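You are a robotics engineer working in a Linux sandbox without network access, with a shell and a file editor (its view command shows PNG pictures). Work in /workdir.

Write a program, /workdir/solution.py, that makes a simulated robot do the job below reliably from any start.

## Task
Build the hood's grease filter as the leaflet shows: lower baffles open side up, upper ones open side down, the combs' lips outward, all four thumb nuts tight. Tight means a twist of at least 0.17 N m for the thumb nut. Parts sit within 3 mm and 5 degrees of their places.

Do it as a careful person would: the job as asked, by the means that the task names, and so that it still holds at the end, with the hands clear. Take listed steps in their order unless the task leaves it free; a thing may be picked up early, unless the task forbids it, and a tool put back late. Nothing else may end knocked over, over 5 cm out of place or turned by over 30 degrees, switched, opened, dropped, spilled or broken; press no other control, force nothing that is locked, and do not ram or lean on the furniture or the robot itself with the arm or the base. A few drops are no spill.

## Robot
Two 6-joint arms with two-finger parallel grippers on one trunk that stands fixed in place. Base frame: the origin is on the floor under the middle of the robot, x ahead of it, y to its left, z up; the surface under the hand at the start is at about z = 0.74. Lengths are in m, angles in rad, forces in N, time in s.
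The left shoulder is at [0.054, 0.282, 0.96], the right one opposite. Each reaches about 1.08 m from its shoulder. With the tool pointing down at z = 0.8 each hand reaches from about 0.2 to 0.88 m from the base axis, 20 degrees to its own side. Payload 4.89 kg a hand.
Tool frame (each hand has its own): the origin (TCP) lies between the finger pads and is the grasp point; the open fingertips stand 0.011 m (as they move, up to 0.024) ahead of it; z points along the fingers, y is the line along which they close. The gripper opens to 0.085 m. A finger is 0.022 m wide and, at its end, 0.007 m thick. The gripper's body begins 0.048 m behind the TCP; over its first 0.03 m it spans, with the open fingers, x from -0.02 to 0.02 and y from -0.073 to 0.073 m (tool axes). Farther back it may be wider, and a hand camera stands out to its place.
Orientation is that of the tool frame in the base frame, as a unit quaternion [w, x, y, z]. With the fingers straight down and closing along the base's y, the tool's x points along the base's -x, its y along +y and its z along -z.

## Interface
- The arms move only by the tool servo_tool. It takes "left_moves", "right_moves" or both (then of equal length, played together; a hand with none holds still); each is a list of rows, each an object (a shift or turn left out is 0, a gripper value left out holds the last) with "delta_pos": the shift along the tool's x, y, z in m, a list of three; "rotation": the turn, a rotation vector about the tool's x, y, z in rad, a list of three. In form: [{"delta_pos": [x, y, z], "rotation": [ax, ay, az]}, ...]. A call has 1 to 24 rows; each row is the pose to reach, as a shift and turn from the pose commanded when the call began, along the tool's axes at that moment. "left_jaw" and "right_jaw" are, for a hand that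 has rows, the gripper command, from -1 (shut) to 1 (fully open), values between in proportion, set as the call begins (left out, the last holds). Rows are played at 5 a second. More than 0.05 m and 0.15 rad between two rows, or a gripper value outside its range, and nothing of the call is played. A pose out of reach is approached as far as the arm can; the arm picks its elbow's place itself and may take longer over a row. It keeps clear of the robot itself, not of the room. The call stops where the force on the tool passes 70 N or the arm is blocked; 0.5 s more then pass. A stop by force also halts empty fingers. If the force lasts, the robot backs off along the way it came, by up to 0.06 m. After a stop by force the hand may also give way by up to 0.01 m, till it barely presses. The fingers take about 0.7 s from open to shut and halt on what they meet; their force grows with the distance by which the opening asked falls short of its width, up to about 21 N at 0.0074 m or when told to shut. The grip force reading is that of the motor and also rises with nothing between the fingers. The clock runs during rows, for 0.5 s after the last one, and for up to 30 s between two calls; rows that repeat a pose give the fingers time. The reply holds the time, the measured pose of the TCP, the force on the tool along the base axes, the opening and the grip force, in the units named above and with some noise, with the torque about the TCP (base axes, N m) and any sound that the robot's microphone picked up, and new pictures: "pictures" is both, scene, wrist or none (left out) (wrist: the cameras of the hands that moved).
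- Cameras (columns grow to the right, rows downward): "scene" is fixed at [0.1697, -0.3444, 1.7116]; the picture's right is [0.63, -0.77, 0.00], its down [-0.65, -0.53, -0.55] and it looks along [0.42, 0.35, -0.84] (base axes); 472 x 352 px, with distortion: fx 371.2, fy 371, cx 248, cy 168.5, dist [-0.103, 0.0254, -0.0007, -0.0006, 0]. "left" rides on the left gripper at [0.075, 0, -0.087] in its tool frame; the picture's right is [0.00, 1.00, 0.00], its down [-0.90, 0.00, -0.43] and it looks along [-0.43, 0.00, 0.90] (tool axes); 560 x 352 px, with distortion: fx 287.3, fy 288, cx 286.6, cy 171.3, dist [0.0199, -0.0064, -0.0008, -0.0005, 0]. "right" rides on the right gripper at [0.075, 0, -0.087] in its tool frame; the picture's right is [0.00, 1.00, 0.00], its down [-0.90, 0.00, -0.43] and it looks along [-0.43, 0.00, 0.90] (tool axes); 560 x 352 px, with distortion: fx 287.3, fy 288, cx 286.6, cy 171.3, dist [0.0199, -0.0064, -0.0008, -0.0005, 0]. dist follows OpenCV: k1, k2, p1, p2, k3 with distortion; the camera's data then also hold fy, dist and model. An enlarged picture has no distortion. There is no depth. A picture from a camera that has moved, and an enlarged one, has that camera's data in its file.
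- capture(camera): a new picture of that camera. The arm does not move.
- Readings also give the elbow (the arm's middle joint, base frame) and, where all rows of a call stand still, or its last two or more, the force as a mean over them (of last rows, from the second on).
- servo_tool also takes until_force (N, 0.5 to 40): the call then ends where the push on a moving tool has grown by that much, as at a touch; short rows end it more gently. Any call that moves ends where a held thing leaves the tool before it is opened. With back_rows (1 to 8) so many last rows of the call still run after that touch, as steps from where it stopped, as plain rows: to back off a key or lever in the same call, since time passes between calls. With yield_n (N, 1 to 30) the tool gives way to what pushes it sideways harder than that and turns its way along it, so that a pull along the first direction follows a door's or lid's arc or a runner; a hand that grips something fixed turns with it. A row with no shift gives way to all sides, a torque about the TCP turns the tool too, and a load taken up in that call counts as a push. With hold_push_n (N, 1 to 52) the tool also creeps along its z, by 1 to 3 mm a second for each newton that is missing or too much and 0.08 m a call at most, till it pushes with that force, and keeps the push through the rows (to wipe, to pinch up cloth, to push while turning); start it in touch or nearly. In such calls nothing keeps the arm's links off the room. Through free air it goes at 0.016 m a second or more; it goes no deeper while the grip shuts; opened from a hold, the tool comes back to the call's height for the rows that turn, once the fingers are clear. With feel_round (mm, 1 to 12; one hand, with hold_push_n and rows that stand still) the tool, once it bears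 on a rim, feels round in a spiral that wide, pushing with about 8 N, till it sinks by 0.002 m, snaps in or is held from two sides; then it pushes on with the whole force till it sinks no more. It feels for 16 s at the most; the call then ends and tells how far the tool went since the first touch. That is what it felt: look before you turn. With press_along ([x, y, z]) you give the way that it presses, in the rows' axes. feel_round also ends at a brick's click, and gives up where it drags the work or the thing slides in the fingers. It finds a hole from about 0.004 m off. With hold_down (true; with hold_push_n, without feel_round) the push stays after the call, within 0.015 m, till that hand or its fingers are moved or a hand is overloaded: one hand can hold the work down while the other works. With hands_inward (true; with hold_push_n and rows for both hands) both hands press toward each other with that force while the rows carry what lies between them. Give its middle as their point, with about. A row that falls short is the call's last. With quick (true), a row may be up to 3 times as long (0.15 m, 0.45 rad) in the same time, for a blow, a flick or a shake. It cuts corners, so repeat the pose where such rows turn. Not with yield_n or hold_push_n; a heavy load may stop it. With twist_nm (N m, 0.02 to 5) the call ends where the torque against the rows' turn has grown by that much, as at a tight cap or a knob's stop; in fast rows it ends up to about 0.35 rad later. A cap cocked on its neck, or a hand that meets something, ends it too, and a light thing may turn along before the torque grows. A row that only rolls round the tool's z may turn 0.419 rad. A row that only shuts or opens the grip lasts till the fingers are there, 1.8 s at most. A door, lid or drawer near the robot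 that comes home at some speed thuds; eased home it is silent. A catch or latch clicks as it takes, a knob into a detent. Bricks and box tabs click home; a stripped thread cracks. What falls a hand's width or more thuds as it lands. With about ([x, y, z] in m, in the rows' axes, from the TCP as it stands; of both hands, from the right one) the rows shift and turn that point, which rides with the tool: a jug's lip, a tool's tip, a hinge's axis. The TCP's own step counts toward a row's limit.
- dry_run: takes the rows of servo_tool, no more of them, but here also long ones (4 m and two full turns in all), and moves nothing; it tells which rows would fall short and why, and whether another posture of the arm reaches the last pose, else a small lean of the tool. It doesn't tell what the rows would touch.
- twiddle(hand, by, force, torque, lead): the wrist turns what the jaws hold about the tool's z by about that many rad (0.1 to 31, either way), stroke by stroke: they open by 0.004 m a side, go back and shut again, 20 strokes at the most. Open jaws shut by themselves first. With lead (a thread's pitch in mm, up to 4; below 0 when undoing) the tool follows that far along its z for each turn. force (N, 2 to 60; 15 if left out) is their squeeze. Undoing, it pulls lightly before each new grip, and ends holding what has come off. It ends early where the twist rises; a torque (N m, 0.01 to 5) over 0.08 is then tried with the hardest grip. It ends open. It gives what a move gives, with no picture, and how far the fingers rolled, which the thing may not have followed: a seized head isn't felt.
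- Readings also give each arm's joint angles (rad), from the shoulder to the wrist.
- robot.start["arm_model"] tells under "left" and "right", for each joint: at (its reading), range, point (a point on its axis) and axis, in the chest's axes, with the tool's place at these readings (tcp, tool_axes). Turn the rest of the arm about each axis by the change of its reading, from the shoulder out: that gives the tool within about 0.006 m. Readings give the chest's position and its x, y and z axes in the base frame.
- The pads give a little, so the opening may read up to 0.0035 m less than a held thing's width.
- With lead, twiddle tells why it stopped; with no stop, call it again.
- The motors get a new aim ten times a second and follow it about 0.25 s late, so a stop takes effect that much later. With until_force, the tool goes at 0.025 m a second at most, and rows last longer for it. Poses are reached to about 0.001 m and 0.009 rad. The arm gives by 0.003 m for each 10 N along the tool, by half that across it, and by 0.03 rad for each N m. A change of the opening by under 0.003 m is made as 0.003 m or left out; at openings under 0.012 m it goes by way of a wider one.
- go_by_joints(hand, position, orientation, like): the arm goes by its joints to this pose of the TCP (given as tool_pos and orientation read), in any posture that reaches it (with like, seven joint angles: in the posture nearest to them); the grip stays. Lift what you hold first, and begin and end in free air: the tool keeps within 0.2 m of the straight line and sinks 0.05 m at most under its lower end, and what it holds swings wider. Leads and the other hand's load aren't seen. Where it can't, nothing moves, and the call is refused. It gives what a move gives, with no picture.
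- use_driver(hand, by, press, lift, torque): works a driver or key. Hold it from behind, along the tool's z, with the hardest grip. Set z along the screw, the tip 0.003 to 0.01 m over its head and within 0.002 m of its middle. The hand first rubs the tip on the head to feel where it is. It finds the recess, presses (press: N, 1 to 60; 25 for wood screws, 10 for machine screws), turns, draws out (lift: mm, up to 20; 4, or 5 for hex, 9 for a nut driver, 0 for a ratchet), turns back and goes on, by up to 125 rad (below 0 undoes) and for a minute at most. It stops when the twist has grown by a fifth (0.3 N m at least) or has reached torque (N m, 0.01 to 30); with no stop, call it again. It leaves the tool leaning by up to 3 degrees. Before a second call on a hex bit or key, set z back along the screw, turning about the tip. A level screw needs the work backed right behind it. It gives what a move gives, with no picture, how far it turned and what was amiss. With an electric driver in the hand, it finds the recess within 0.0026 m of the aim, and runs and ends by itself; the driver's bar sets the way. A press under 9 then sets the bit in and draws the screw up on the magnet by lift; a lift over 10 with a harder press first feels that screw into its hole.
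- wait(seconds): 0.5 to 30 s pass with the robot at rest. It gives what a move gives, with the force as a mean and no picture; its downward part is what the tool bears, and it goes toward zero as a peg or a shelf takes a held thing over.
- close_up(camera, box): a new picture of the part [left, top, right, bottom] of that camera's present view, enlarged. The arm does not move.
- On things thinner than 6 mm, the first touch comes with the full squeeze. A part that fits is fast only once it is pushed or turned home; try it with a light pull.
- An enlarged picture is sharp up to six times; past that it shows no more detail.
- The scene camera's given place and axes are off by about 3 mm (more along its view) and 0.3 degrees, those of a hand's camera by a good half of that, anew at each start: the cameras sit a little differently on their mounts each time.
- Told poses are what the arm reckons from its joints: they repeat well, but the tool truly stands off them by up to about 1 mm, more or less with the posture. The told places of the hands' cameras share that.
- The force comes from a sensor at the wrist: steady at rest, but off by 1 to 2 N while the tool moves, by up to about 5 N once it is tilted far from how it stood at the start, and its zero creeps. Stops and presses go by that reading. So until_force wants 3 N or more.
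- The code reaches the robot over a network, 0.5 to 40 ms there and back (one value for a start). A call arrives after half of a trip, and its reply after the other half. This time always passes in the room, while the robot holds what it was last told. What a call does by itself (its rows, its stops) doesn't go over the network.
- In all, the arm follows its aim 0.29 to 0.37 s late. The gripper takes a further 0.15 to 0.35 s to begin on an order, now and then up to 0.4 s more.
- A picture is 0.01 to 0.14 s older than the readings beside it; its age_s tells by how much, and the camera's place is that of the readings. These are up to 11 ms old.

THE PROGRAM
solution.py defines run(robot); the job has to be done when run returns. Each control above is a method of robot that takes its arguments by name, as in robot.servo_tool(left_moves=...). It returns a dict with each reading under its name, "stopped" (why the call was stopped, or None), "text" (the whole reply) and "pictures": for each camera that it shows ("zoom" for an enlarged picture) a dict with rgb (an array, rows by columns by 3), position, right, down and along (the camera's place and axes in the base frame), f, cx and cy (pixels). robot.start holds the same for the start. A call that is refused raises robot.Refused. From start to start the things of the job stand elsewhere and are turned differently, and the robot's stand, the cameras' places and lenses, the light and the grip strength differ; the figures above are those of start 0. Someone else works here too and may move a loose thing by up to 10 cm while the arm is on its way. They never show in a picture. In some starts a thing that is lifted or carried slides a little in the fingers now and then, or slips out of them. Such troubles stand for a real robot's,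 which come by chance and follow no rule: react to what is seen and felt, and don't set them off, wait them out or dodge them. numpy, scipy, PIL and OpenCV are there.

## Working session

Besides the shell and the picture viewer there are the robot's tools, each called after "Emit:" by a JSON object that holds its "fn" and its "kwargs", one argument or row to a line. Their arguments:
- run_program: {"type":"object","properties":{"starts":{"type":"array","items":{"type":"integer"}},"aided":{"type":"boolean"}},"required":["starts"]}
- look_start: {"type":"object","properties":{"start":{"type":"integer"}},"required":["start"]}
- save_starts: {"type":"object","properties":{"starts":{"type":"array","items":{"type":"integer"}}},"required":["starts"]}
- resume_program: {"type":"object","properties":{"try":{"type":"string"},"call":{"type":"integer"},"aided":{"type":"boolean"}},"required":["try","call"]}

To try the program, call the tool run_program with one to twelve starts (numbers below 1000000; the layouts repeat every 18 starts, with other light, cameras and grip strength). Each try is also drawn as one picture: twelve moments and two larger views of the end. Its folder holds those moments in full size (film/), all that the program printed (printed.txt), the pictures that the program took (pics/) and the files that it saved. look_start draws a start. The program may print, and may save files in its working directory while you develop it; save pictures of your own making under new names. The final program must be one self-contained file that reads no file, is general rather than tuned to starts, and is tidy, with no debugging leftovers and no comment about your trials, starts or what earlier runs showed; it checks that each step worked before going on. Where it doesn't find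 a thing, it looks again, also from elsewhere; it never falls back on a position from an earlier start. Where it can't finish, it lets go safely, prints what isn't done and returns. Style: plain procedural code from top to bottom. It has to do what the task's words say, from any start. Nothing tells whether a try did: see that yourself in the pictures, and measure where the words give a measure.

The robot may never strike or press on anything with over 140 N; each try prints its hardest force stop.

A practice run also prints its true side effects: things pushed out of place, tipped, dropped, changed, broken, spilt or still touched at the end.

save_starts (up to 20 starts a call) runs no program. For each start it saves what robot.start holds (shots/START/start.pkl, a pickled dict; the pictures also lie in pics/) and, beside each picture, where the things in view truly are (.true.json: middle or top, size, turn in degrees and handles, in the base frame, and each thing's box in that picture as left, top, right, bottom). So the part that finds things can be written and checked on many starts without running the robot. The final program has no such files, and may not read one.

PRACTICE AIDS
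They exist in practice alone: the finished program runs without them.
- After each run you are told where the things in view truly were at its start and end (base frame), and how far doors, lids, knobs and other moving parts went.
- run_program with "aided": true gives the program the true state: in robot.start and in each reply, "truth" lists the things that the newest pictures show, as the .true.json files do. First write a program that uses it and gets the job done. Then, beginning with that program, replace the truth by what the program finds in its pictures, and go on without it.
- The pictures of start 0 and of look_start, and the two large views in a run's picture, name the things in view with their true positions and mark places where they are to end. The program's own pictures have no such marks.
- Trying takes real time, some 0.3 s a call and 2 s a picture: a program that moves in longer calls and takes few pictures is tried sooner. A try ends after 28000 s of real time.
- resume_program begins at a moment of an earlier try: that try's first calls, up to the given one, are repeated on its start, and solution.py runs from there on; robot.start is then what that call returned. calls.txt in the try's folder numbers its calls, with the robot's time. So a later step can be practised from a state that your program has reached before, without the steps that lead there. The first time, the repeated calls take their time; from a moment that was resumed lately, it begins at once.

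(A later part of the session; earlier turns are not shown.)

```bash
cd /workdir && ls && cat mk.sh && wc -l src/*.py && cat chk.py && grep -n "curve" runs/038_start21/log.txt | cut -c1-900
```

```text
cfg.py
chk.py
dev.py
dev_v1.py
devlib.py
dims.py
dims2.py
e.py
e1.pkl
e2.pkl
ed.py
ex1.py
ex2.py
ex3.py
ex4.py
ex5.py
ex6.py
ex7.py
ex8.py
final_v4.py
frame0.pkl
inj.py
lay.py
lg.sh
lib.py
lim.py
meas.py
mins.py
mk.sh
mont.py
o1.txt
o2.txt
o_017_start1.pkl
o_017_start8.pkl
pics
pm.py
res.py
resume_state.txt
runs
sh.py
shots
solution.py
src
src_v1
src_v2
src_v3
src_v4
start0
sv.py
t_asm.py
t_baf.py
t_col.py
t_col2.py
t_deep.py
t_deep2.py
t_deep3.py
t_deep4.py
t_ends.py
t_fall.py
t_false.py
t_find.py
t_fit.py
t_h.py
t_nest.py
t_nut.py
t_plan.py
t_show.py
t_spot.py
t_strange.py
t_survey.py
t_tab.py
t_wrong.py
ver.py
vis0.py
#!/bin/sh
cd /workdir; cat src/*.py $@ > solution.py; python3 -c "import ast;ast.parse(open('solution.py').read())" && wc -l solution.py
  189 src/a_shapes.py
  178 src/b_vision.py
  242 src/c_fit.py
  151 src/d_move.py
  205 src/e_find.py
  491 src/f_job.py
 1456 total

_b1=build
def build(job):
    _b1(job)
    if undone(job): return
    res=[]
    for kind,number in job['placed'][-4:]:
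        place = job["frame"] @ PLACES["nut"][number]
        hand, width = nearer_hand(job, place), GRIPS["nut"][0]
        overview(job, hand)
        tips = shift(*(job["frame"] @ PLACES["nut"][number])[:3, 3]) @ shift(z=tip_depth(width))
        travel(job, hand, raised(tips, 0.035), width + 0.01)
        lower(job, hand, raised(tips, 0.0075), 4)
        noted(job, job["robot"].wait(seconds=1)); t0 = job['now'][hand+'_ft_torque'][2]
        set_jaw(job, hand, 0); p0 = hand_pose(job, hand); C=[]
        for d in (2,4,6,9,12,9,6,4,2,0,-2):
            play(job, hand, [p0 @ shift(yaw=np.radians(d))])
            C.append((np.degrees(heading(inv(p0) @ hand_pose(job, hand))), job['now'][hand+'_ft_torque'][2] - t0))
        print('  curve',number,' '.join('%.0f:%.2f'%c for c in C))
        C=np.array(C); res.append('%d: undo %.2f redo %.2f'%(number,-C[:3,1].min(),C[-3:,1].mean()))
        set_jaw(job, hand, width + 0.01); rise(job, hand)
    _print('MEASURED',' | '.join(res))
46:  curve 0 2:-0.10 4:-0.09 6:-0.05 9:-0.04 12:0.08 9:0.32 6:0.28 4:0.24 2:0.20 -0:0.17 -2:0.14
49:  curve 3 1:-0.10 4:0.00 6:0.04 9:-0.10 12:-0.27 10:0.19 6:0.30 4:0.26 2:0.27 -0:0.19 -2:0.26
52:  curve 2 2:-0.22 4:-0.18 6:-0.18 9:-0.17 12:-0.14 10:0.22 6:0.16 4:0.12 2:0.11 -0:0.06 -2:0.04
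55:  curve 1 1:-0.23 4:-0.23 6:-0.24 9:-0.18 12:-0.15 9:0.14 7:0.23 4:0.23 2:0.25 -0:0.25 -2:0.29
```

```bash
cd /workdir && diff -ru src_v4 src
```

```text
diff -ru src_v4/f_job.py src/f_job.py
--- src_v4/f_job.py	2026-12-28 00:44:12.500042136 +0000
+++ src/f_job.py	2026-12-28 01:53:41.580866532 +0000
@@ -228,7 +228,8 @@
 STUD_TIP = 0.061
 # A nut sits this high over its place on the start of its thread; a baffle that stops higher lies on a tooth.
 THREAD = 0.0067
-TWIST = 0.23
+# The twist that shows a nut to be home, and that of the last nip, which is about all that the fingers can give.
+TWIST, NIP = 0.23, 0.35
 
 
 def overlook(job, hand, over):
@@ -319,7 +320,7 @@
             if missing(job, kind) > lost:
                 job["placed"].append((kind, number))
             elif kind == "nut":
-                job["tight"].discard(number)
+                job["tightened"][number] = 0
 
 
 def next_part(job, kind):
@@ -366,7 +367,7 @@
 
 
 def tighten(job, number):
-    """Turn a nut that sits on its stud till the wrist feels that it is tight."""
+    """Turn a nut that sits on its stud till the wrist feels that it is tight, and then nip it up."""
     hand, width = nearer_hand(job, job["frame"] @ PLACES["nut"][number]), GRIPS["nut"][0]
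     overview(job, hand)
     job["last"] = job["frame"] @ PLACES["nut"][number]
@@ -378,12 +379,15 @@
         stopped = reply["stopped"] or "it turns on and on"
         if "torque asked" in stopped:
             break
+    lower(job, hand, raised(tips_on_seat, 0.0075), 4)
+    noted(job, job["robot"].twiddle(hand=hand, by=3, lead=1.0, torque=NIP))
     rise(job, hand)
     reached = re.search(r"at about ([\d.]+) N m", stopped)
     if "torque asked" not in stopped and not (reached and float(reached[1]) >= 0.19):
         job["placed"].remove(("nut", number))
+        job["tightened"][number] = 0
         raise Trouble(f"the nut did not get tight: {stopped}")
-    job["tight"].add(number)
+    job["tightened"][number] += 1
     check_layer(job, hand, "nut")
 
 
@@ -419,9 +423,13 @@
 
 
 def undone(job):
-    """What is left to do, in its order: a kind of part to put in, or the number of a nut to tighten."""
-    slack = [number for kind, number in job["placed"] if kind == "nut" and number not in job["tight"]]
-    return [("nut", number) for number in slack] + [(kind, None) for kind in PLACES for _ in free_places(job, kind)]
+    """What is left to do, in its order: a kind of part to put in, or the number of a nut to tighten.
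+
+    Each nut is tightened as it goes on and again at the end, since its neighbours take some of its load.
+    """
+    first, again = ([(kind, number) for kind, number in job["placed"]
+                     if kind == "nut" and job["tightened"][number] == times] for times in (0, 1))
+    return first + [(kind, None) for kind in PLACES for _ in free_places(job, kind)] + again
 
 
 def new_job(robot):
@@ -429,7 +437,7 @@
              for hand in HANDS}
     return {"robot": robot, "now": dict(robot.start), "bases": bases, "mount": {hand: np.eye(4) for hand in HANDS},
             "frame": shift(*BENCH_MIDDLE, TABLE), "last": shift(*BENCH_MIDDLE, TABLE), "bare": None, "searches": 0,
-            "loose": [], "placed": [], "tight": set(), "held": {}, "blocked": [], "mirages": [],
+            "loose": [], "placed": [], "tightened": [0] * len(STUDS), "held": {}, "blocked": [], "mirages": [],
             "trails": {kind: [] for kind in PLACES}}
 
 
@@ -451,7 +459,7 @@
         except (Trouble, ValueError, job["robot"].Refused) as trouble:
             print("Trouble:", trouble)
             troubled = True
-        done = len(job["placed"]) + len(job["tight"])
+        done = len(job["placed"]) + sum(job["tightened"])
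         best, idle = max(best, done), 0 if done > best else idle + 1
 
 
@@ -471,7 +479,8 @@
             print("Trouble:", trouble)
     if undone(job):
         left = [f"{len(free_places(job, kind))} x {kind}" for kind in PLACES if free_places(job, kind)]
-        print(f"Not done. Not in place: {', '.join(left) or 'none'}. Nuts not tight: {len(STUDS) - len(job['tight'])}.")
+        slack = sum(times < 2 for times in job["tightened"])
+        print(f"Not done. Not in place: {', '.join(left) or 'none'}. Nuts not known to be tight: {slack}.")
     else:
         print("The filter is built and its four nuts are tight.")
 
```

```bash
cd /workdir && cat src/f_job.py
```

```text
# ---------------------------------------------------------------- taking a part up

# For each kind: its width between the fingers, where they take it (along, across), and how far down their tips go.
# A baffle is taken off its middle so that its end shows in the hand's camera.
GRIPS = {
    "lower baffle": (0.030, 0.016, 0, 0.005),
    "upper baffle": (0.030, 0.016, 0, 0.004),
    "comb": (0.0256, 0, 0.0018, 0.002),
    "rail": (0.022, 0, 0, 0.001),
    "handle": (0.014, 0, 0, 0.022),
    "nut": (0.024, 0, 0, 0.0075),
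}
# How much wider than a part the fingers open.
SPARE = 0.008
# How far the hand may lean near the bench: with its camera below it, and with its camera above it.
LEANS = (-0.26, 1.08)
# The middle of the slots between the handles and the upper baffles, and how low the fingertips can go in them.
SLOT, SLOT_FLOOR = 0.0975, 0.019


def can_reach(job, hand, pose, limit=REACH):
    return stretch(job, hand, pose) < limit and abs(heading(pose)) < WRIST_TURN


def fair_grasps(kind, pose):
    """The grasps with which an upright part can go straight into the filter."""
    width, along, across, tips = GRIPS[kind]
    roll, pitch, yaw = angles(pose)
    pose = shift(*pose[:3, 3], roll * (abs(roll) > 0.1), pitch * (abs(pitch) > 0.02), yaw)
    ways = [(pose, 0), (pose, np.pi)]
    if kind == "nut":
        ways = [(shift(*pose[:3, 3], yaw=yaw), 0) for yaw in np.linspace(-1.5, 1.5, 11)]
    grips = [(pose, shift(0, across, tips + tip_depth(width), yaw=turn) @ shift(-along)) for pose, turn in ways]
    return [{"hand": pose @ grip, "held": inv(grip), "width": width, "fair": True, "cost": 0} for pose, grip in grips]


def grasp_across(kind, pose, base, depth, cost=0):
    """The grasp, turned like base, in which the fingers reach so deep over the part's section at base."""
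    points = apply(inv(base) @ pose, SHAPES[kind]["points"])
    points = points[np.abs(points[:, 0]) < 0.011]
    tips = max(points[:, 2].max() - depth, points[:, 2].min() + 0.002)
    across = points[points[:, 2] > tips - 0.003, 1]
    hand = base @ shift(0, (across.min() + across.max()) / 2, tips + tip_depth(np.ptp(across)))
    return {"hand": hand, "held": inv(hand) @ pose, "width": np.ptp(across), "fair": False, "cost": cost}


def wall_grasps(kind, pose):
    """Grasps that pinch one wall of a baffle that lies open side up, as it must be taken out of another."""
    trough = pose @ FLIP if kind == "upper baffle" else pose
    hands = [trough @ turn @ shift(0, wall, 0.009 + tip_depth(0)) for turn in (np.eye(4), HALF_TURN)
             for wall in (-0.01425, 0.01425)]
    return [{"hand": hand, "held": inv(hand) @ pose, "width": 0.004, "fair": False, "cost": 3 * upright(trough)}
            for hand in hands if "baffle" in kind and trough[2, 2] > 0.72]


def nut_grasps(job, pose):
    """Grasps for a fallen nut, at best leaning so that it can be stood up. In a slot only one way fits."""
    middle = middle_of("nut", pose)[:3, 3]
    x, y, z = apply(inv(job["frame"]), middle)
    if abs(abs(x) - SLOT) < 0.01 and abs(y) < 0.067 and z < 0.035:
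        base = job["frame"] @ shift(np.sign(x) * SLOT, y, z, pitch=-np.sign(x) * 0.05)
        depth = apply(pose, SHAPES["nut"]["points"])[:, 2].max() - TABLE - SLOT_FLOOR
        return [grasp_across("nut", pose, base @ turn, depth) for turn in (np.eye(4), HALF_TURN)]
    toward = np.arctan2(pose[1, 2], pose[0, 2]) if pose[2, 2] > -0.9 else np.pi
    ways = [(LEANS[0], toward + np.pi, 1), (LEANS[0], toward, 2)]
    ways += [(lean, heading(job["frame"]) + turn * np.pi / 6, 3) for lean in (0, -0.2, 0.2) for turn in range(12)]
    return [grasp_across("nut", pose, shift(*middle, pitch=lean, yaw=yaw), depth, cost + extra)
            for lean, yaw, cost in ways for depth, extra in ((0.015, 3 * upright(pose)), (0.01, 1.5))]


def rough_grasps(kind, pose):
    """Grasps that will lift a long part however it lies, to set it down better."""
    middle, grasps = middle_of(kind, pose), wall_grasps(kind, pose)
    for turn in (np.eye(4), HALF_TURN):
        roll, pitch, yaw = angles(middle @ turn)
        roll, pitch = np.clip((roll + np.pi / 4) % (np.pi / 2) - np.pi / 4, -0.35, 0.35), np.clip(pitch, -0.26, 0.26)
        for along in (-0.07, -0.048, -0.025, 0.025, 0.048, 0.07):
            base = shift(*apply(middle, (along, 0, 0)), roll, pitch, yaw)
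            grasps += [grasp_across(kind, pose, base, depth, 1 + 20 * abs(along) + extra)
                       for depth, extra in ((0.014, 0), (0.007, 1))]
    return grasps


def room_for(job, points, grasp):
    """How far the open gripper stays from these points; a grasp that has been blocked before has no room."""
    if any(norm(grasp["hand"][:3, 3] - other[:3, 3]) < 0.004 and abs(grasp["hand"][:3, 0] @ other[:3, 0]) > 0.98
           for other in job["blocked"]):
        return -0.005
    faces = np.vstack([gripper_faces(grasp["width"]), gripper_faces(grasp["width"] + SPARE), WRIST_FACES])
    return heights_over(faces, apply(inv(grasp["hand"] @ DOWN), points)).max(2).min()


def targets(job, hand, kind, held):
    """The free places that this hand can bring its part to, each with the part's pose in the frame."""
    found = []
    for number in free_places(job, kind):
        turns = [0] if kind == "comb" else np.arange(4) * np.pi / 2 if kind == "nut" else [0, np.pi]
        seats = [PLACES[kind][number] @ shift(yaw=turn) for turn in turns]
        seat = min(seats, key=lambda seat: abs(heading(job["frame"] @ seat @ inv(held))))
        if can_reach(job, hand, job["frame"] @ seat @ inv(held)):
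            found.append((number, seat))
    return found


def worth_passing(hand, kind, held):
    """Whether a long part comes nearer to upright when the other hand takes it a quarter turn further round."""
    return kind != "nut" and held[2, 2] < 0.7 and -side_of(hand) * held[1, 2] > -0.7


def plan_grasp(job, kind, pose):
    """The best hand and grasp for a part, and whether the fingers have room there."""
    points, options = known_points(job), []
    grasps = nut_grasps(job, pose) if kind == "nut" else rough_grasps(kind, pose)
    for grasp in (fair_grasps(kind, pose) if upright(pose) else []) + grasps:
        room = room_for(job, points, grasp)
        for hand in HANDS:
            useful = (targets(job, hand, kind, grasp["held"]) if grasp["fair"]
                      else worth_passing(hand, kind, grasp["held"]))
            cost = (grasp["cost"] + 0.9 * (not useful) + 0.3 * (hand != nearer_hand(job, pose))
                    + 0.02 * abs(heading(grasp["hand"])) + 20 * max(0, 0.01 - room) + 3000 * max(0, -room))
            if can_reach(job, hand, grasp["hand"], REACH + 0.025):
                options.append((cost, hand, grasp, room > -0.0015))
    if not options:
        raise Trouble(f"the {kind} lies out of reach")
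    return min(options, key=lambda option: option[0])[1:]


def make_room(job, hand, kind, pose, grasp):
    """Press lightly on a part that lies too close to its neighbour and slide it aside."""
    neighbours = cKDTree(known_points(job))
    steps = [shift(*(by * level(grasp["hand"])[:3, 1])) for by in (-0.02, 0.02, -0.012, 0.012)]
    step = max(steps, key=lambda step: neighbours.query(apply(step @ pose, SHAPES[kind]["points"]))[0].min())
    travel(job, hand, raised(grasp["hand"], 0.035), max(grasp["width"] - 0.01, 0))
    lower(job, hand, grasp["hand"], 4)
    play(job, hand, line(hand_pose(job, hand), step @ hand_pose(job, hand), 0.003), hold_push_n=5)
    rise(job, hand)
    job["loose"].append((kind, step @ pose))


def see_held(job, hand, views, spread=GRIPPED):
    """Measure how the part sits in the fingers: it stays put in the views while its background shifts."""
    kind, held = job["held"][hand]
    views = [dict(view, camera=inv(view["hand"]) @ view["camera"], hand=np.eye(4)) for view in views]
    held, support = locate(views, SHAPES[kind], held, spread)
    if support < GOOD_FIT or "baffle" in kind and ends_share(views, SHAPES[kind], held) < 0.35:
        raise Trouble(f"the {kind} does not show in the fingers as it should")
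    job["held"][hand] = kind, held
    return held


def draw_back(job, hand):
    """Open just enough to clear what is between the fingers and back off along them."""
    set_jaw(job, hand, opening(job, hand) + SPARE)
    move(job, hand, hand_pose(job, hand) @ shift(z=0.05), step=0.02)


def let_go(job, hand):
    released(job, hand)
    draw_back(job, hand)


def lift(job, hand, by):
    """Raise the held part gently; one that is caught is let go where it is."""
    start, bearing = hand_pose(job, hand), np.clip(job["now"][hand + "_contact_force"][2], 0, 30)
    if glide(job, hand, [raised(start, by)], 0.005, until_force=6 + float(bearing)):
        kind = job["held"][hand][0]
        job["blocked"].append(start)
        let_go(job, hand)
        raise Trouble(f"the {kind} is caught and does not come up")


def grip(job, hand, kind, grasp):
    """Go down over the part from just above it and shut the fingers on it."""
    glide(job, hand, [grasp["hand"]], 0.005, until_force=4)
    held = inv(hand_pose(job, hand)) @ grasp["hand"] @ grasp["held"]
    if norm(held[:3, 3] - grasp["held"][:3, 3]) > 0.004:
        job["blocked"].append(grasp["hand"])
        raise Trouble(f"the fingers met something above the {kind}")
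    set_jaw(job, hand, 0)
    width = opening(job, hand)
    if width < EMPTY or grasp["fair"] and abs(width - grasp["width"]) > 0.004:
        job["blocked"] += [grasp["hand"]] * (width >= EMPTY)
        raise Trouble(f"the fingers shut to {width:.4f} m, which is no {kind}")
    job["held"][hand] = kind, raised(grasp["held"], held[2, 3] - grasp["held"][2, 3])


def pick(job, hand, kind, grasp):
    travel(job, hand, grasp["hand"] @ shift(z=0.035), grasp["width"] + SPARE)
    grip(job, hand, kind, grasp)
    lift(job, hand, 0.04)
    job["blocked"], job["mirages"] = [], []
    if grasp["fair"]:
        see_held(job, hand, [take_view(job, hand)], (0.0005,) + GRIPPED[1:])


def pass_over(job, hand):
    """Hand a long part to the other hand, which takes it a quarter turn further round."""
    taker, quarter = other_hand(hand), side_of(hand) * np.pi / 2
    travel(job, hand, shift(0.45, 0.03, TABLE + 0.2, roll=-quarter / 2))
    kind, held = job["held"][hand]
    base = hand_pose(job, hand) @ shift(np.copysign(0.05, middle_of(kind, held)[0, 3]), roll=quarter)
    grasp = grasp_across(kind, hand_pose(job, hand) @ held, base, 0.014)
    move(job, taker, grasp["hand"] @ shift(z=0.15), grasp["hand"] @ shift(z=0.04), gap=grasp["width"] + 2 * SPARE)
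    grip(job, taker, kind, grasp)
    let_go(job, hand)
    move(job, hand, hand_pose(job, hand) @ shift(z=0.1))


def put_aside(job, hand):
    """Set the held part down on the bare bench, where both hands reach it; a nut is stood up as far as it goes."""
    kind, held = job["held"][hand]
    lean = np.arctan2(1e-6 - held[0, 2], held[2, 2]) if kind == "nut" else np.arctan(held[2, 0] / held[0, 0])
    pose = shift(pitch=np.clip(lean, *LEANS), yaw=side_of(hand) * np.pi / 2) @ held
    points = known_points(job)
    point = max(job["bare"], key=lambda point: min((np.abs(points - point)[:, :2] - (0.06, 0.16)).max(1).min(), 0))
    pose[:3, 3] = 0
    pose[:3, 3] = point - (0, 0, apply(pose, SHAPES[kind]["points"])[:, 2].min())
    travel(job, hand, raised(pose, 0.04) @ inv(held))
    lower(job, hand, raised(pose, -0.006) @ inv(held), 4)
    let_go(job, hand)
    job["loose"].append((kind, pose))


# ---------------------------------------------------------------- putting a part in

STUD_TIP = 0.061
# A nut sits this high over its place on the start of its thread; a baffle that stops higher lies on a tooth.
THREAD = 0.0067
# The twist that shows a nut to be home, and that of the last nip, which is about all that the fingers can give.
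TWIST, NIP = 0.23, 0.35


def overlook(job, hand, over):
    """A pose at the same height and heading from which the camera sees one whole side of the frame."""
    turn = heading(inv(job["frame"]) @ over)
    pose = job["frame"] @ shift(yaw=turn) @ shift(-0.076 if abs(np.cos(turn)) > 0.7 else -0.033)
    return drawn_in(job, hand, rigid(over[:3, :3], [pose[0, 3], pose[1, 3], over[2, 3]]), REACH)


def line_up(job, hand, seat):
    """Hold the part over its place and judge part and frame in the same pictures; returns the hand's goal."""
    for _ in range(4):
        kind, before = job["held"][hand]
        over = raised(job["frame"] @ seat, STUD_TIP + 0.02 - seat[2, 3]) @ inv(before)
        views = []
        for pose in (overlook(job, hand, over), over):
            travel(job, hand, pose)
            views.append(take_view(job, hand))
        held = see_held(job, hand, views)
        see_frame(job, [dict(view, holds=[(kind, view["hand"] @ held)]) for view in views])
        goal = job["frame"] @ seat @ inv(held)
        if norm(goal[:2, 3] - over[:2, 3]) < 0.003 and norm(as_vector(inv(before) @ held)[3:5]) < 0.04:
            return goal
    raise Trouble(f"the {kind} would not stay lined up")


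def seat_part(job, hand, seat):
    """Lower the part into its place by touch; one that lands on a stud feels round for it."""
    kind = job["held"][hand][0]
    entry = 0.02 if "baffle" in kind else STUD_TIP + 0.005 - seat[2, 3]
    for _ in range(3):
        goal = line_up(job, hand, seat)
        move(job, hand, raised(goal, STUD_TIP + 0.012 - seat[2, 3]), raised(goal, entry), step=0.015)
        settle_at(job, hand, raised(goal, entry))
        lower(job, hand, raised(goal, -0.002))
        if "baffle" not in kind and hand_pose(job, hand)[2, 3] - goal[2, 3] > THREAD + 0.001:
            play(job, hand, [hand_pose(job, hand)] * 2, hold_push_n=5, feel_round=5)
        short = hand_pose(job, hand)[2, 3] - goal[2, 3]
        if short < THREAD + (0 if "baffle" in kind else 0.002):
            let_go(job, hand)
            return
        lift(job, hand, STUD_TIP + 0.02 - seat[2, 3] - short)
    raise Trouble(f"the {kind} stopped {short:.3f} m above its place")


def place_of(job, kind, pose):
    """The number of the free place that the part lies in, if any."""
    for number in free_places(job, kind):
        error = inv(job["frame"] @ PLACES[kind][number]) @ pose
        along = error[0, 0] if kind == "comb" else abs(error[0, 0])
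        if kind == "nut":
            lies_in = norm(error[:2, 3]) < 0.004 and abs(error[2, 3] - 0.003) < 0.007 and upright(error)
        else:
            lies_in = norm(error[:3, 3]) < 0.003 and min(along, error[2, 2]) > np.cos(0.08)
        if lies_in:
            return number
    return None


def overview(job, hand):
    yaw = crosswise(job["frame"])
    view = view_from(job, hand, apply(shift(*job["frame"][:3, 3], yaw=yaw), (-0.012, 0, 0)), 0.3, yaw)
    see_frame(job, [view])
    return view


def shows_in_place(job, views, kind, number):
    """Whether a part that is left out of the list of placed ones shows in this place."""
    others = assembly(job, job["frame"])[1:]
    pose, support = locate(views, SHAPES[kind], job["frame"] @ PLACES[kind][number], SEATED, others)
    return (support > GOOD_FIT and place_of(job, kind, pose) == number
            and (PATCHES[kind][0] != "metal" or colour_share(views, kind, pose) > 0.82)
            and (kind == "nut" or ends_share(views, SHAPES[kind], pose, others) > 0.45))


def check_layer(job, hand, kind):
    """Look at the placed parts of this kind. One that is found lying elsewhere counts as loose again."""
    view = overview(job, hand)
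    for number in [number for other, number in job["placed"] if other == kind]:
        place, lost = job["frame"] @ PLACES[kind][number], missing(job, kind)
        job["placed"].remove((kind, number))
        try:
            seen = shows_in_place(job, [view], kind, number) or shows_in_place(
                job, [close_view(job, hand, kind, place, lean) for lean in (-0.4, 0)], kind, number)
            if not seen:
                search_near(job, kind, place, look_round(job, place))
        finally:
            if missing(job, kind) > lost:
                job["placed"].append((kind, number))
            elif kind == "nut":
                job["tightened"][number] = 0


def next_part(job, kind):
    """Take a part off the list of loose ones: what lies on top comes first, then what is nearest to the frame."""
    ranks = [(norm(pose[:2, 3] - job["frame"][:2, 3]) - 10 * middle_of(kind, pose)[2, 3], index)
             for index, (other, pose) in enumerate(job["loose"]) if other == kind]
    if not ranks:
        raise Trouble(f"no loose {kind} was found")
    return job["loose"].pop(min(ranks)[1])[1]


def add_part(job, kind):
    """Fetch one loose part of this kind and put it into the filter, or a step nearer to it."""
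    if missing(job, kind) == len(free_places(job, kind)):
        search_bench(job)
    job["last"] = next_part(job, kind)
    pose = look_closely(job, kind, job["last"])
    if pose is None:
        job["mirages"].append(job["last"][:2, 3])
        raise Trouble(f"the {kind} is not where it was")
    if place_of(job, kind, pose) is not None:
        job["placed"].append((kind, place_of(job, kind, pose)))
        return
    hand, grasp, has_room = plan_grasp(job, kind, pose)
    might_sink = kind == "nut" and covers("frame", job["frame"], pose[:3, 3], 0)
    if (not has_room or len(job["blocked"]) > 2) and not might_sink:
        job["blocked"].clear()
        make_room(job, hand, kind, pose, grasp)
        return
    pick(job, hand, kind, grasp)
    held = job["held"][hand][1]
    places = targets(job, hand, kind, held) if grasp["fair"] else []
    if places:
        number, seat = max(places, key=lambda place: norm((job["frame"] @ place[1] - pose)[:2, 3]))
        seat_part(job, hand, seat)
        job["placed"].append((kind, number))
        if kind != "nut":
            check_layer(job, hand, kind)
    elif worth_passing(hand, kind, held):
        pass_over(job, hand)
        put_aside(job, other_hand(hand))
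    else:
        put_aside(job, hand)


def tighten(job, number):
    """Turn a nut that sits on its stud till the wrist feels that it is tight, and then nip it up."""
    hand, width = nearer_hand(job, job["frame"] @ PLACES["nut"][number]), GRIPS["nut"][0]
    overview(job, hand)
    job["last"] = job["frame"] @ PLACES["nut"][number]
    tips_on_seat = shift(*job["last"][:3, 3]) @ shift(z=tip_depth(width))
    travel(job, hand, raised(tips_on_seat, 0.035), width + SPARE + 0.002)
    for height in [0.012] + [0.0075] * 5:
        lower(job, hand, raised(tips_on_seat, height), 4)
        reply = noted(job, job["robot"].twiddle(hand=hand, by=31, lead=1.0, torque=TWIST))
        stopped = reply["stopped"] or "it turns on and on"
        if "torque asked" in stopped:
            break
    lower(job, hand, raised(tips_on_seat, 0.0075), 4)
    noted(job, job["robot"].twiddle(hand=hand, by=3, lead=1.0, torque=NIP))
    rise(job, hand)
    reached = re.search(r"at about ([\d.]+) N m", stopped)
    if "torque asked" not in stopped and not (reached and float(reached[1]) >= 0.19):
        job["placed"].remove(("nut", number))
        job["tightened"][number] = 0
        raise Trouble(f"the nut did not get tight: {stopped}")
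    job["tightened"][number] += 1
    check_layer(job, hand, "nut")


# ---------------------------------------------------------------- the job

PATIENCE = 20


def free_hands(job):
    """Set down what the hands hold and take them up out of the way."""
    for hand in HANDS:
        if hand not in job["held"] and hand_pose(job, hand)[2, 3] < TABLE + 0.25:
            draw_back(job, hand)
    for hand in list(job["held"]):
        put_aside(job, hand)


def recover(job, kind):
    """After a trouble: empty the hands, then look again at the filter and wherever such a part was lost."""
    trail = [job["last"]] + [place for place in job["trails"][kind] if norm((place - job["last"])[:2, 3]) > 0.05]
    job["trails"][kind] = trail
    free_hands(job)
    views = look_round(job, job["frame"])
    if not find_frame(job, views):
        search_bench(job)
    away = [place for place in trail if norm((place - job["frame"])[:2, 3]) > 0.05]
    for place in sorted(away + [job["frame"]], key=lambda place: norm((place - trail[0])[:2, 3])):
        search_near(job, kind, place, views if place is job["frame"] else look_round(job, place))
        if not missing(job, kind):
            break
    if job["placed"] and not any(covers("frame", job["frame"], pose[:3, 3], 0.02) for _, pose in job["loose"]):
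        check_layer(job, nearer_hand(job, job["frame"]), job["placed"][-1][0])


def undone(job):
    """What is left to do, in its order: a kind of part to put in, or the number of a nut to tighten.

    Each nut is tightened as it goes on and again at the end, since its neighbours take some of its load.
    """
    first, again = ([(kind, number) for kind, number in job["placed"]
                     if kind == "nut" and job["tightened"][number] == times] for times in (0, 1))
    return first + [(kind, None) for kind in PLACES for _ in free_places(job, kind)] + again


def new_job(robot):
    bases = {hand: np.array(robot.start["chest position"][:2]) + robot.start["arm_model"][hand]["point"][0][:2]
             for hand in HANDS}
    return {"robot": robot, "now": dict(robot.start), "bases": bases, "mount": {hand: np.eye(4) for hand in HANDS},
            "frame": shift(*BENCH_MIDDLE, TABLE), "last": shift(*BENCH_MIDDLE, TABLE), "bare": None, "searches": 0,
            "loose": [], "placed": [], "tightened": [0] * len(STUDS), "held": {}, "blocked": [], "mirages": [],
            "trails": {kind: [] for kind in PLACES}}


def build(job):
    """Work through the steps till all are done or PATIENCE tries in a row have brought the job no further."""
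    best, idle, troubled = 0, 0, False
    while undone(job) and idle < PATIENCE:
        try:
            kind, nut = undone(job)[0]
            if job["bare"] is None:
                get_bearings(job)
            elif troubled:
                recover(job, kind)
            elif nut is None:
                add_part(job, kind)
            else:
                tighten(job, nut)
            troubled = False
        except (Trouble, ValueError, job["robot"].Refused) as trouble:
            print("Trouble:", trouble)
            troubled = True
        done = len(job["placed"]) + sum(job["tightened"])
        best, idle = max(best, done), 0 if done > best else idle + 1


def finish(job):
    """Leave the hands empty and clear of the filter, and say how far the job got."""
    try:
        free_hands(job)
    except (Trouble, job["robot"].Refused) as trouble:
        print("Trouble:", trouble)
    for hand in HANDS:
        try:
            if hand in job["held"]:
                lower(job, hand, raised(hand_pose(job, hand), TABLE + 0.03 - hand_pose(job, hand)[2, 3]))
                let_go(job, hand)
            park(job, hand)
        except (Trouble, job["robot"].Refused) as trouble:
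            print("Trouble:", trouble)
    if undone(job):
        left = [f"{len(free_places(job, kind))} x {kind}" for kind in PLACES if free_places(job, kind)]
        slack = sum(times < 2 for times in job["tightened"])
        print(f"Not done. Not in place: {', '.join(left) or 'none'}. Nuts not known to be tight: {slack}.")
    else:
        print("The filter is built and its four nuts are tight.")


def run(robot):
    job = new_job(robot)
    build(job)
    finish(job)
```

```bash
cd /workdir && sed -n '/^def nut_turn/,$p' runs/037_start21/solution.py | head -120; cat dev.py; cat res.py; cat cfg.py; cat runs/038_start21/log.txt | cut -c1-260 | head -70
```

```text
def nut_turn(job, hand, place):
    v = close_view(job, hand, "nut", place, -0.15)
    pose = locate([v], SHAPES["nut"], shift(*place[:3, 3]), SEATED)[0]
    t = np.linspace(0, 2*np.pi, 360, endpoint=False)
    ring = np.array([np.c_[r*np.cos(t), r*np.sin(t), np.full(360, 0.016)] for r in (0.011, 0.0115, 0.012)])
    tone = sample(v["tone"], pixels(v, ring, shift(*pose[:3, 3]))).mean(0)
    F = np.fft.fft(tone[:, 0] - tone[:, 2]); n = 14
    return 'teeth %d angle %.1f z %.1f' % (n, -np.degrees(np.angle(F[n])) / n, (pose[2, 3] - place[2, 3]) * 1000)

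def build(job):
    for number in range(4):
        place = job["frame"] @ PLACES["nut"][number]
        hand, width = nearer_hand(job, place), GRIPS["nut"][0]
        out = [nut_turn(job, hand, place)[15:20]]
        for torque, by in ((0.23, 1.5), (0.3, 1.5), (1.0, 6)):
            overview(job, hand)
            tips = shift(*(job["frame"] @ PLACES["nut"][number])[:3, 3]) @ shift(z=tip_depth(width))
            travel(job, hand, raised(tips, 0.035), width + 0.01)
            lower(job, hand, raised(tips, 0.0075), 4)
            r = noted(job, job["robot"].twiddle(hand=hand, by=by, lead=1.0, torque=torque))
            rise(job, hand)
            out.append('| %s %s %s -> %s' % (torque, r.get('fingers rolled'), (r['stopped'] or '').replace('the twist at the wrist rose to the torque ','')[:110], nut_turn(job, hand, place)[15:20]))
        _print(number, *out)


# ================= development hooks
import pickle as _pk, time as _tm
np.set_printoptions(precision=1,suppress=True,linewidth=170)
_log=open('log.txt','w'); _print=print
def print(*a):
    _print(*a,file=_log,flush=True)
    if str(a[0]).startswith(('Trouble','END','Traceback','INJ')): _print(' '.join(map(str,a))[-700:] if str(a[0]).startswith('Traceback') else ' '.join(map(str,a))[:100])
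_L={'views':[],'n':0,'job':None}
def _s(p):
    v=np.r_[p[:3,3]*1000,np.degrees(Rotation.from_matrix(p[:3,:3]).as_euler('xyz'))]; return '['+' '.join('%.1f'%x for x in v)+']'
def _wrap(name,after=None,before=None):
    f=globals()[name]
    def g(*a,**k):
        if before: before(*a,**k)
        r=f(*a,**k)
        if after: after(r,*a,**k)
        return r
    globals()[name]=g
def _try(name,rep):
    f=globals()[name]
    def g(*a,**k):
        try: return f(*a,**k)
        finally: rep(*a,**k)
    globals()[name]=g
def _noted(r,job,reply):
    _L['n']+=1
    if reply.get('stopped') and 'as much as was asked' not in reply['stopped']: print('   #%d t%.0f STOP'%(_L['n'],reply['t']),reply['stopped'][:150],reply.get('fingers rolled',''))
    for l in reply.get('text','').split('\n'):
        if any(w in l.lower() for w in('sound','heard','thud','click','crack','feel','felt')): print('   #%d SOUND'%_L['n'],l[:150])
_wrap('noted',_noted)
_vo=view_of
def _state(job): return {k:x for k,x in job.items() if k not in('robot','now')}
def view_of(picture,mount,hp,op):
    v=_vo(picture,mount,hp,op); _L['n']+=1; v['id']=_L['n']
    job=_L['job']
    if job:
        pic={k:x for k,x in picture.items() if k!='rgb'}
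        _L['views'].append(dict(id=v['id'],pic=pic,jpg=cv2.imencode('.png',picture['rgb'])[1],mount=mount,hand=hp,op=op,state=_pk.loads(_pk.dumps(_state(job)))))
    return v
def _nj(r,robot): _L['job']=r
if 'RESUME' in globals():
    _nj0=new_job
    def new_job(robot):
        import base64
        R=RESUME[min(RESUME,key=lambda t:abs(t-robot.start['t']))]
        robot.start.setdefault('arm_model',{h:{'point':[[0.06,s*0.42,0]]} for h,s in(('left',1),('right',-1))}); robot.start.setdefault('chest position',[0,0,0.96])
        job=_nj0(robot); job['now'].update(R[2]); job['now'].update(robot.start)
        job.update(_pk.loads(base64.b64decode(R[1]))); _L['n']=R[0]; _L['recover']=R[3]
        if 'tight' in job: job['tightened']=[int(n in job['tight']) for n in range(4)]; del job['tight']
        return job
    _b0=build
    def build(job):
        if _L['recover']:
            try: recover(job,undone(job)[0][0])
            except Trouble as t: print('Trouble:',t)
        _b0(job)
_wrap('new_job',_nj)
_last={}
def _loc(r,*a,**k): _last['fit']=r
_wrap('locate',_loc)
_wrap('fit_frame',lambda r,job,views,*a:print('  #%d frame'%views[-1]['id'],_s(r[0]),'%.2f'%r[1],len(views)))
_wrap('calibrate',lambda r,job,hand,v:print('cal',hand,'mount',_s(job['mount'][hand]),'frame',_s(job['frame'])))
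_wrap('fit_lying',lambda r,v,kind,g:print('~  #%d lying'%v[-1]['id'],kind,_s(r[0]),'%.2f'%r[1]))
_wrap('fit_fallen',lambda r,v,kind,g:kind=='nut' or print('~  #%d fallen'%v[-1]['id'],kind,_s(r[0]),'%.2f'%r[1]))
def _bf(r,*a): _last['best']=r
_wrap('best_fit',_bf)
def _es(r,*a,**k): k or _last.update(share=r)
_wrap('edge_share',_es)
def _cr(r,job,v,kind,p,s):
    _last['credit']=r; print('~   credit',_s(p),'%.2f %.2f'%(s,r))
_wrap('credit',_cr)
_wrap('look_closely',lambda r,job,kind,p:print('  #%d close'%_L['n'],kind,_s(_last['best'][0]),'%.2f share %.2f credit %.2f'%(_last['best'][1],_last.get('share',0),_last.get('credit',0)),'NONE' if r is None else ''))
_wrap('take_stock',lambda r,job,*a:print('  stock missing',{k:missing(job,k) for k in PLACES if missing(job,k)}))
_ST={}
def _ap(job,kind,rec=False):
    print('== #%d t%.0f'%(_L['n'],job['now']['t']),'RECOVER' if rec else '',kind,len(job['placed']))
    _ST[_L['n']]=(_pk.dumps(_state(job)),{k:x for k,x in job['now'].items() if k.startswith(('left_','right_')) or k=='t'},rec)
_wrap('add_part',before=_ap)
_wrap('tighten',before=lambda job,n:_ap(job,'tighten %d'%n))
_wrap('recover',before=lambda job,k:_ap(job,k,True))
_wrap('room_for',lambda r,job,p,g:g.update(room=r))
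_wrap('plan_grasp',lambda r,*a:print('  plan',r[0],'fair' if r[1]['fair'] else 'ROUGH',_s(r[1]['hand']),'w %.1f room %.1f'%(r[1]['width']*1000,r[1]['room']*1000)))
_wrap('grip',lambda r,job,hand,*a:print('  #%d gripped'%_L['n'],hand,'w %.1f'%(1000*opening(job,hand)),'F',job['now'][hand+'_contact_force']))
_try('see_held',lambda job,hand,view,*a:print('  #%d held'%view[-1]['id'],_s(_last['fit'][0]),'%.2f'%_last['fit'][1]))
_wrap('shows_in_place',lambda r,job,v,kind,n:print('  seat' if not r or len(v)>1 else '~ seat',kind,n,_s(inv(job['frame']@PLACES[kind][n])@_last['fit'][0]),'%.2f'%_last['fit'][1],r))
_wrap('lower',lambda r,job,hand,*a,**k:print('  #%d lower short %.1f'%(_L['n'],r*1000),'F',job['now'][hand+'_contact_force']))
_wrap('put_aside',lambda r,job,hand,*a:print('  aside',_s(job['loose'][-1][1])))
_wrap('make_room',lambda r,job,hand,*a:print('  dragged',_s(job['loose'][-1][1])))
_wrap('pass_over',lambda r,job,hand,*a:print('  passed over'))
_run=run
def run(robot):
    t0=_tm.time()
    try: _run(robot)
    except Exception as e:
        import traceback; print(traceback.format_exc())
    finally:
        job=_L['job']
        _ap(job,'end')
        _pk.dump(_L['views'],open('views.pkl','wb')); _pk.dump(_ST,open('states.pkl','wb'))
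        print('END calls',_L['n'],'placed',len(job['placed']),'tight',job['tightened'],'t %.0f'%job['now']['t'],'real %.0f'%(_tm.time()-t0))
# res.py run:call [run:call ...] [extra.py]
import sys,pickle,base64,os
R={}
for a in sys.argv[1:]:
    if a.endswith('.py'): continue
    run,n=a.split(':'); n=int(n)
    st,now,rec=pickle.load(open(f'runs/{run}/states.pkl','rb'))[n]
    R[now['t']]=(n,base64.b64encode(st).decode(),now,rec)
open('resume_state.txt','w').write(f'\nRESUME={R!r}\n')
os.system('./mk.sh resume_state.txt dev.py '+' '.join(a for a in sys.argv[1:] if a.endswith('.py')))
SEED=2; LIMIT=99; P_DROP={'lower baffle':0,'comb':0,'upper baffle':0,'rail':0,'handle':0,'nut':0.9}
== #613 t1764  tighten 0 19
  #615 frame [578.7 83.2 741.2 0.0 0.0 -8.0] 0.60 1
  #617 lower short 0.2 F [0.5, -0.5, 0.7]
   #618 t1790 STOP the twist at the wrist rose to the torque asked for 0.279
  #619 lower short -0.1 F [0.8, -1.0, 0.6]
  #623 frame [578.8 83.3 741.2 0.0 0.0 -8.0] 0.56 1
~ seat nut 0 [0.6 -0.2 0.2 0.0 0.0 -0.0] 0.70 True
~ seat nut 3 [0.4 0.3 -0.0 0.0 0.0 -0.0] 0.72 True
~ seat nut 2 [0.2 0.1 0.3 -0.0 -0.2 0.0] 0.63 True
~ seat nut 1 [0.2 0.5 -0.4 -0.1 -0.1 -0.0] 0.73 True
== #623 t1827  tighten 3 19
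  #625 frame [578.8 82.9 741.2 0.0 0.0 -8.0] 0.56 1
  #627 lower short -0.0 F [0.8, -0.5, 0.4]
   #628 t1850 STOP the twist at the wrist rose to the torque asked for 0.332
  #629 lower short 0.2 F [0.6, -0.2, 0.5]
   #630 t1879 STOP the twist at the wrist rose to the torque asked for 1.745
  #634 frame [578.2 83.4 741.4 0.0 0.0 -7.9] 0.56 1
~ seat nut 0 [0.7 -0.2 0.2 0.0 0.0 -0.0] 0.82 True
~ seat nut 3 [0.5 0.1 -0.2 0.0 0.0 -0.0] 0.70 True
~ seat nut 2 [0.3 -0.1 0.3 -0.0 -0.2 0.0] 0.64 True
~ seat nut 1 [0.4 0.3 -0.4 0.0 -0.0 -0.0] 0.74 True
== #634 t1887  tighten 2 19
  #637 frame [578.9 82.8 742.0 0.0 0.0 -8.1] 0.66 1
  #639 lower short 0.1 F [0.4, 0.4, 0.5]
   #640 t1918 STOP the twist at the wrist rose to the torque asked for 0.0
  #641 lower short -0.1 F [0.4, 0.2, 0.7]
   #642 t1932 STOP the twist at the wrist rose to the torque asked for 0.14
  #645 frame [578.6 82.2 742.1 0.0 0.0 -8.2] 0.66 1
~ seat nut 0 [0.4 -0.2 0.0 0.0 -0.0 -0.0] 0.87 True
~ seat nut 3 [0.0 0.2 0.1 -0.0 0.0 -0.0] 0.81 True
~ seat nut 2 [-0.1 0.4 0.4 0.1 -0.1 0.0] 0.71 True
~ seat nut 1 [0.4 -0.0 -0.0 -0.1 0.0 -0.0] 0.85 True
== #645 t1938  tighten 1 19
  #648 frame [578.8 82.9 741.5 0.0 0.0 -8.1] 0.56 1
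  #650 lower short -0.7 F [0.5, -0.3, 0.3]
   #651 t1967 STOP the twist at the wrist rose to the torque asked for 0.0
  #652 lower short 0.0 F [0.6, -0.8, 0.4]
   #653 t1981 STOP the twist at the wrist rose to the torque asked for 0.0
  #656 frame [578.6 82.9 741.0 0.0 0.0 -8.2] 0.56 1
~ seat nut 0 [0.4 -0.0 0.2 0.0 -0.0 -0.0] 0.80 True
~ seat nut 3 [0.5 0.3 -0.1 0.0 0.0 -0.0] 0.76 True
~ seat nut 2 [-0.0 0.4 0.2 0.1 -0.2 0.0] 0.61 True
~ seat nut 1 [0.2 0.4 -0.2 -0.1 -0.0 -0.0] 0.75 True
  #658 frame [578.6 82.7 741.0 0.0 0.0 -8.1] 0.55 1
  #660 lower short 0.3 F [0.5, -0.7, 1.1]
  curve 0 2:-0.10 4:-0.09 6:-0.05 9:-0.04 12:0.08 9:0.32 6:0.28 4:0.24 2:0.20 -0:0.17 -2:0.14
  #677 frame [578.5 82.9 741.2 0.0 0.0 -8.2] 0.62 1
  #679 lower short 0.1 F [0.5, -0.4, 0.2]
  curve 3 1:-0.10 4:0.00 6:0.04 9:-0.10 12:-0.27 10:0.19 6:0.30 4:0.26 2:0.27 -0:0.19 -2:0.26
  #697 frame [578.7 82.8 742.2 0.0 0.0 -8.4] 0.68 1
  #699 lower short -0.1 F [0.2, 0.8, 0.5]
  curve 2 2:-0.22 4:-0.18 6:-0.18 9:-0.17 12:-0.14 10:0.22 6:0.16 4:0.12 2:0.11 -0:0.06 -2:0.04
  #717 frame [578.5 82.7 741.3 0.0 0.0 -8.3] 0.55 1
  #719 lower short 0.1 F [0.6, -0.1, 0.5]
  curve 1 1:-0.23 4:-0.23 6:-0.24 9:-0.18 12:-0.15 9:0.14 7:0.23 4:0.23 2:0.25 -0:0.25 -2:0.29
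The filter is built and its four nuts are tight.
== #737 t2115  end 19
END calls 737 placed 19 tight [2, 2, 2, 2] t 2115 real 252
```

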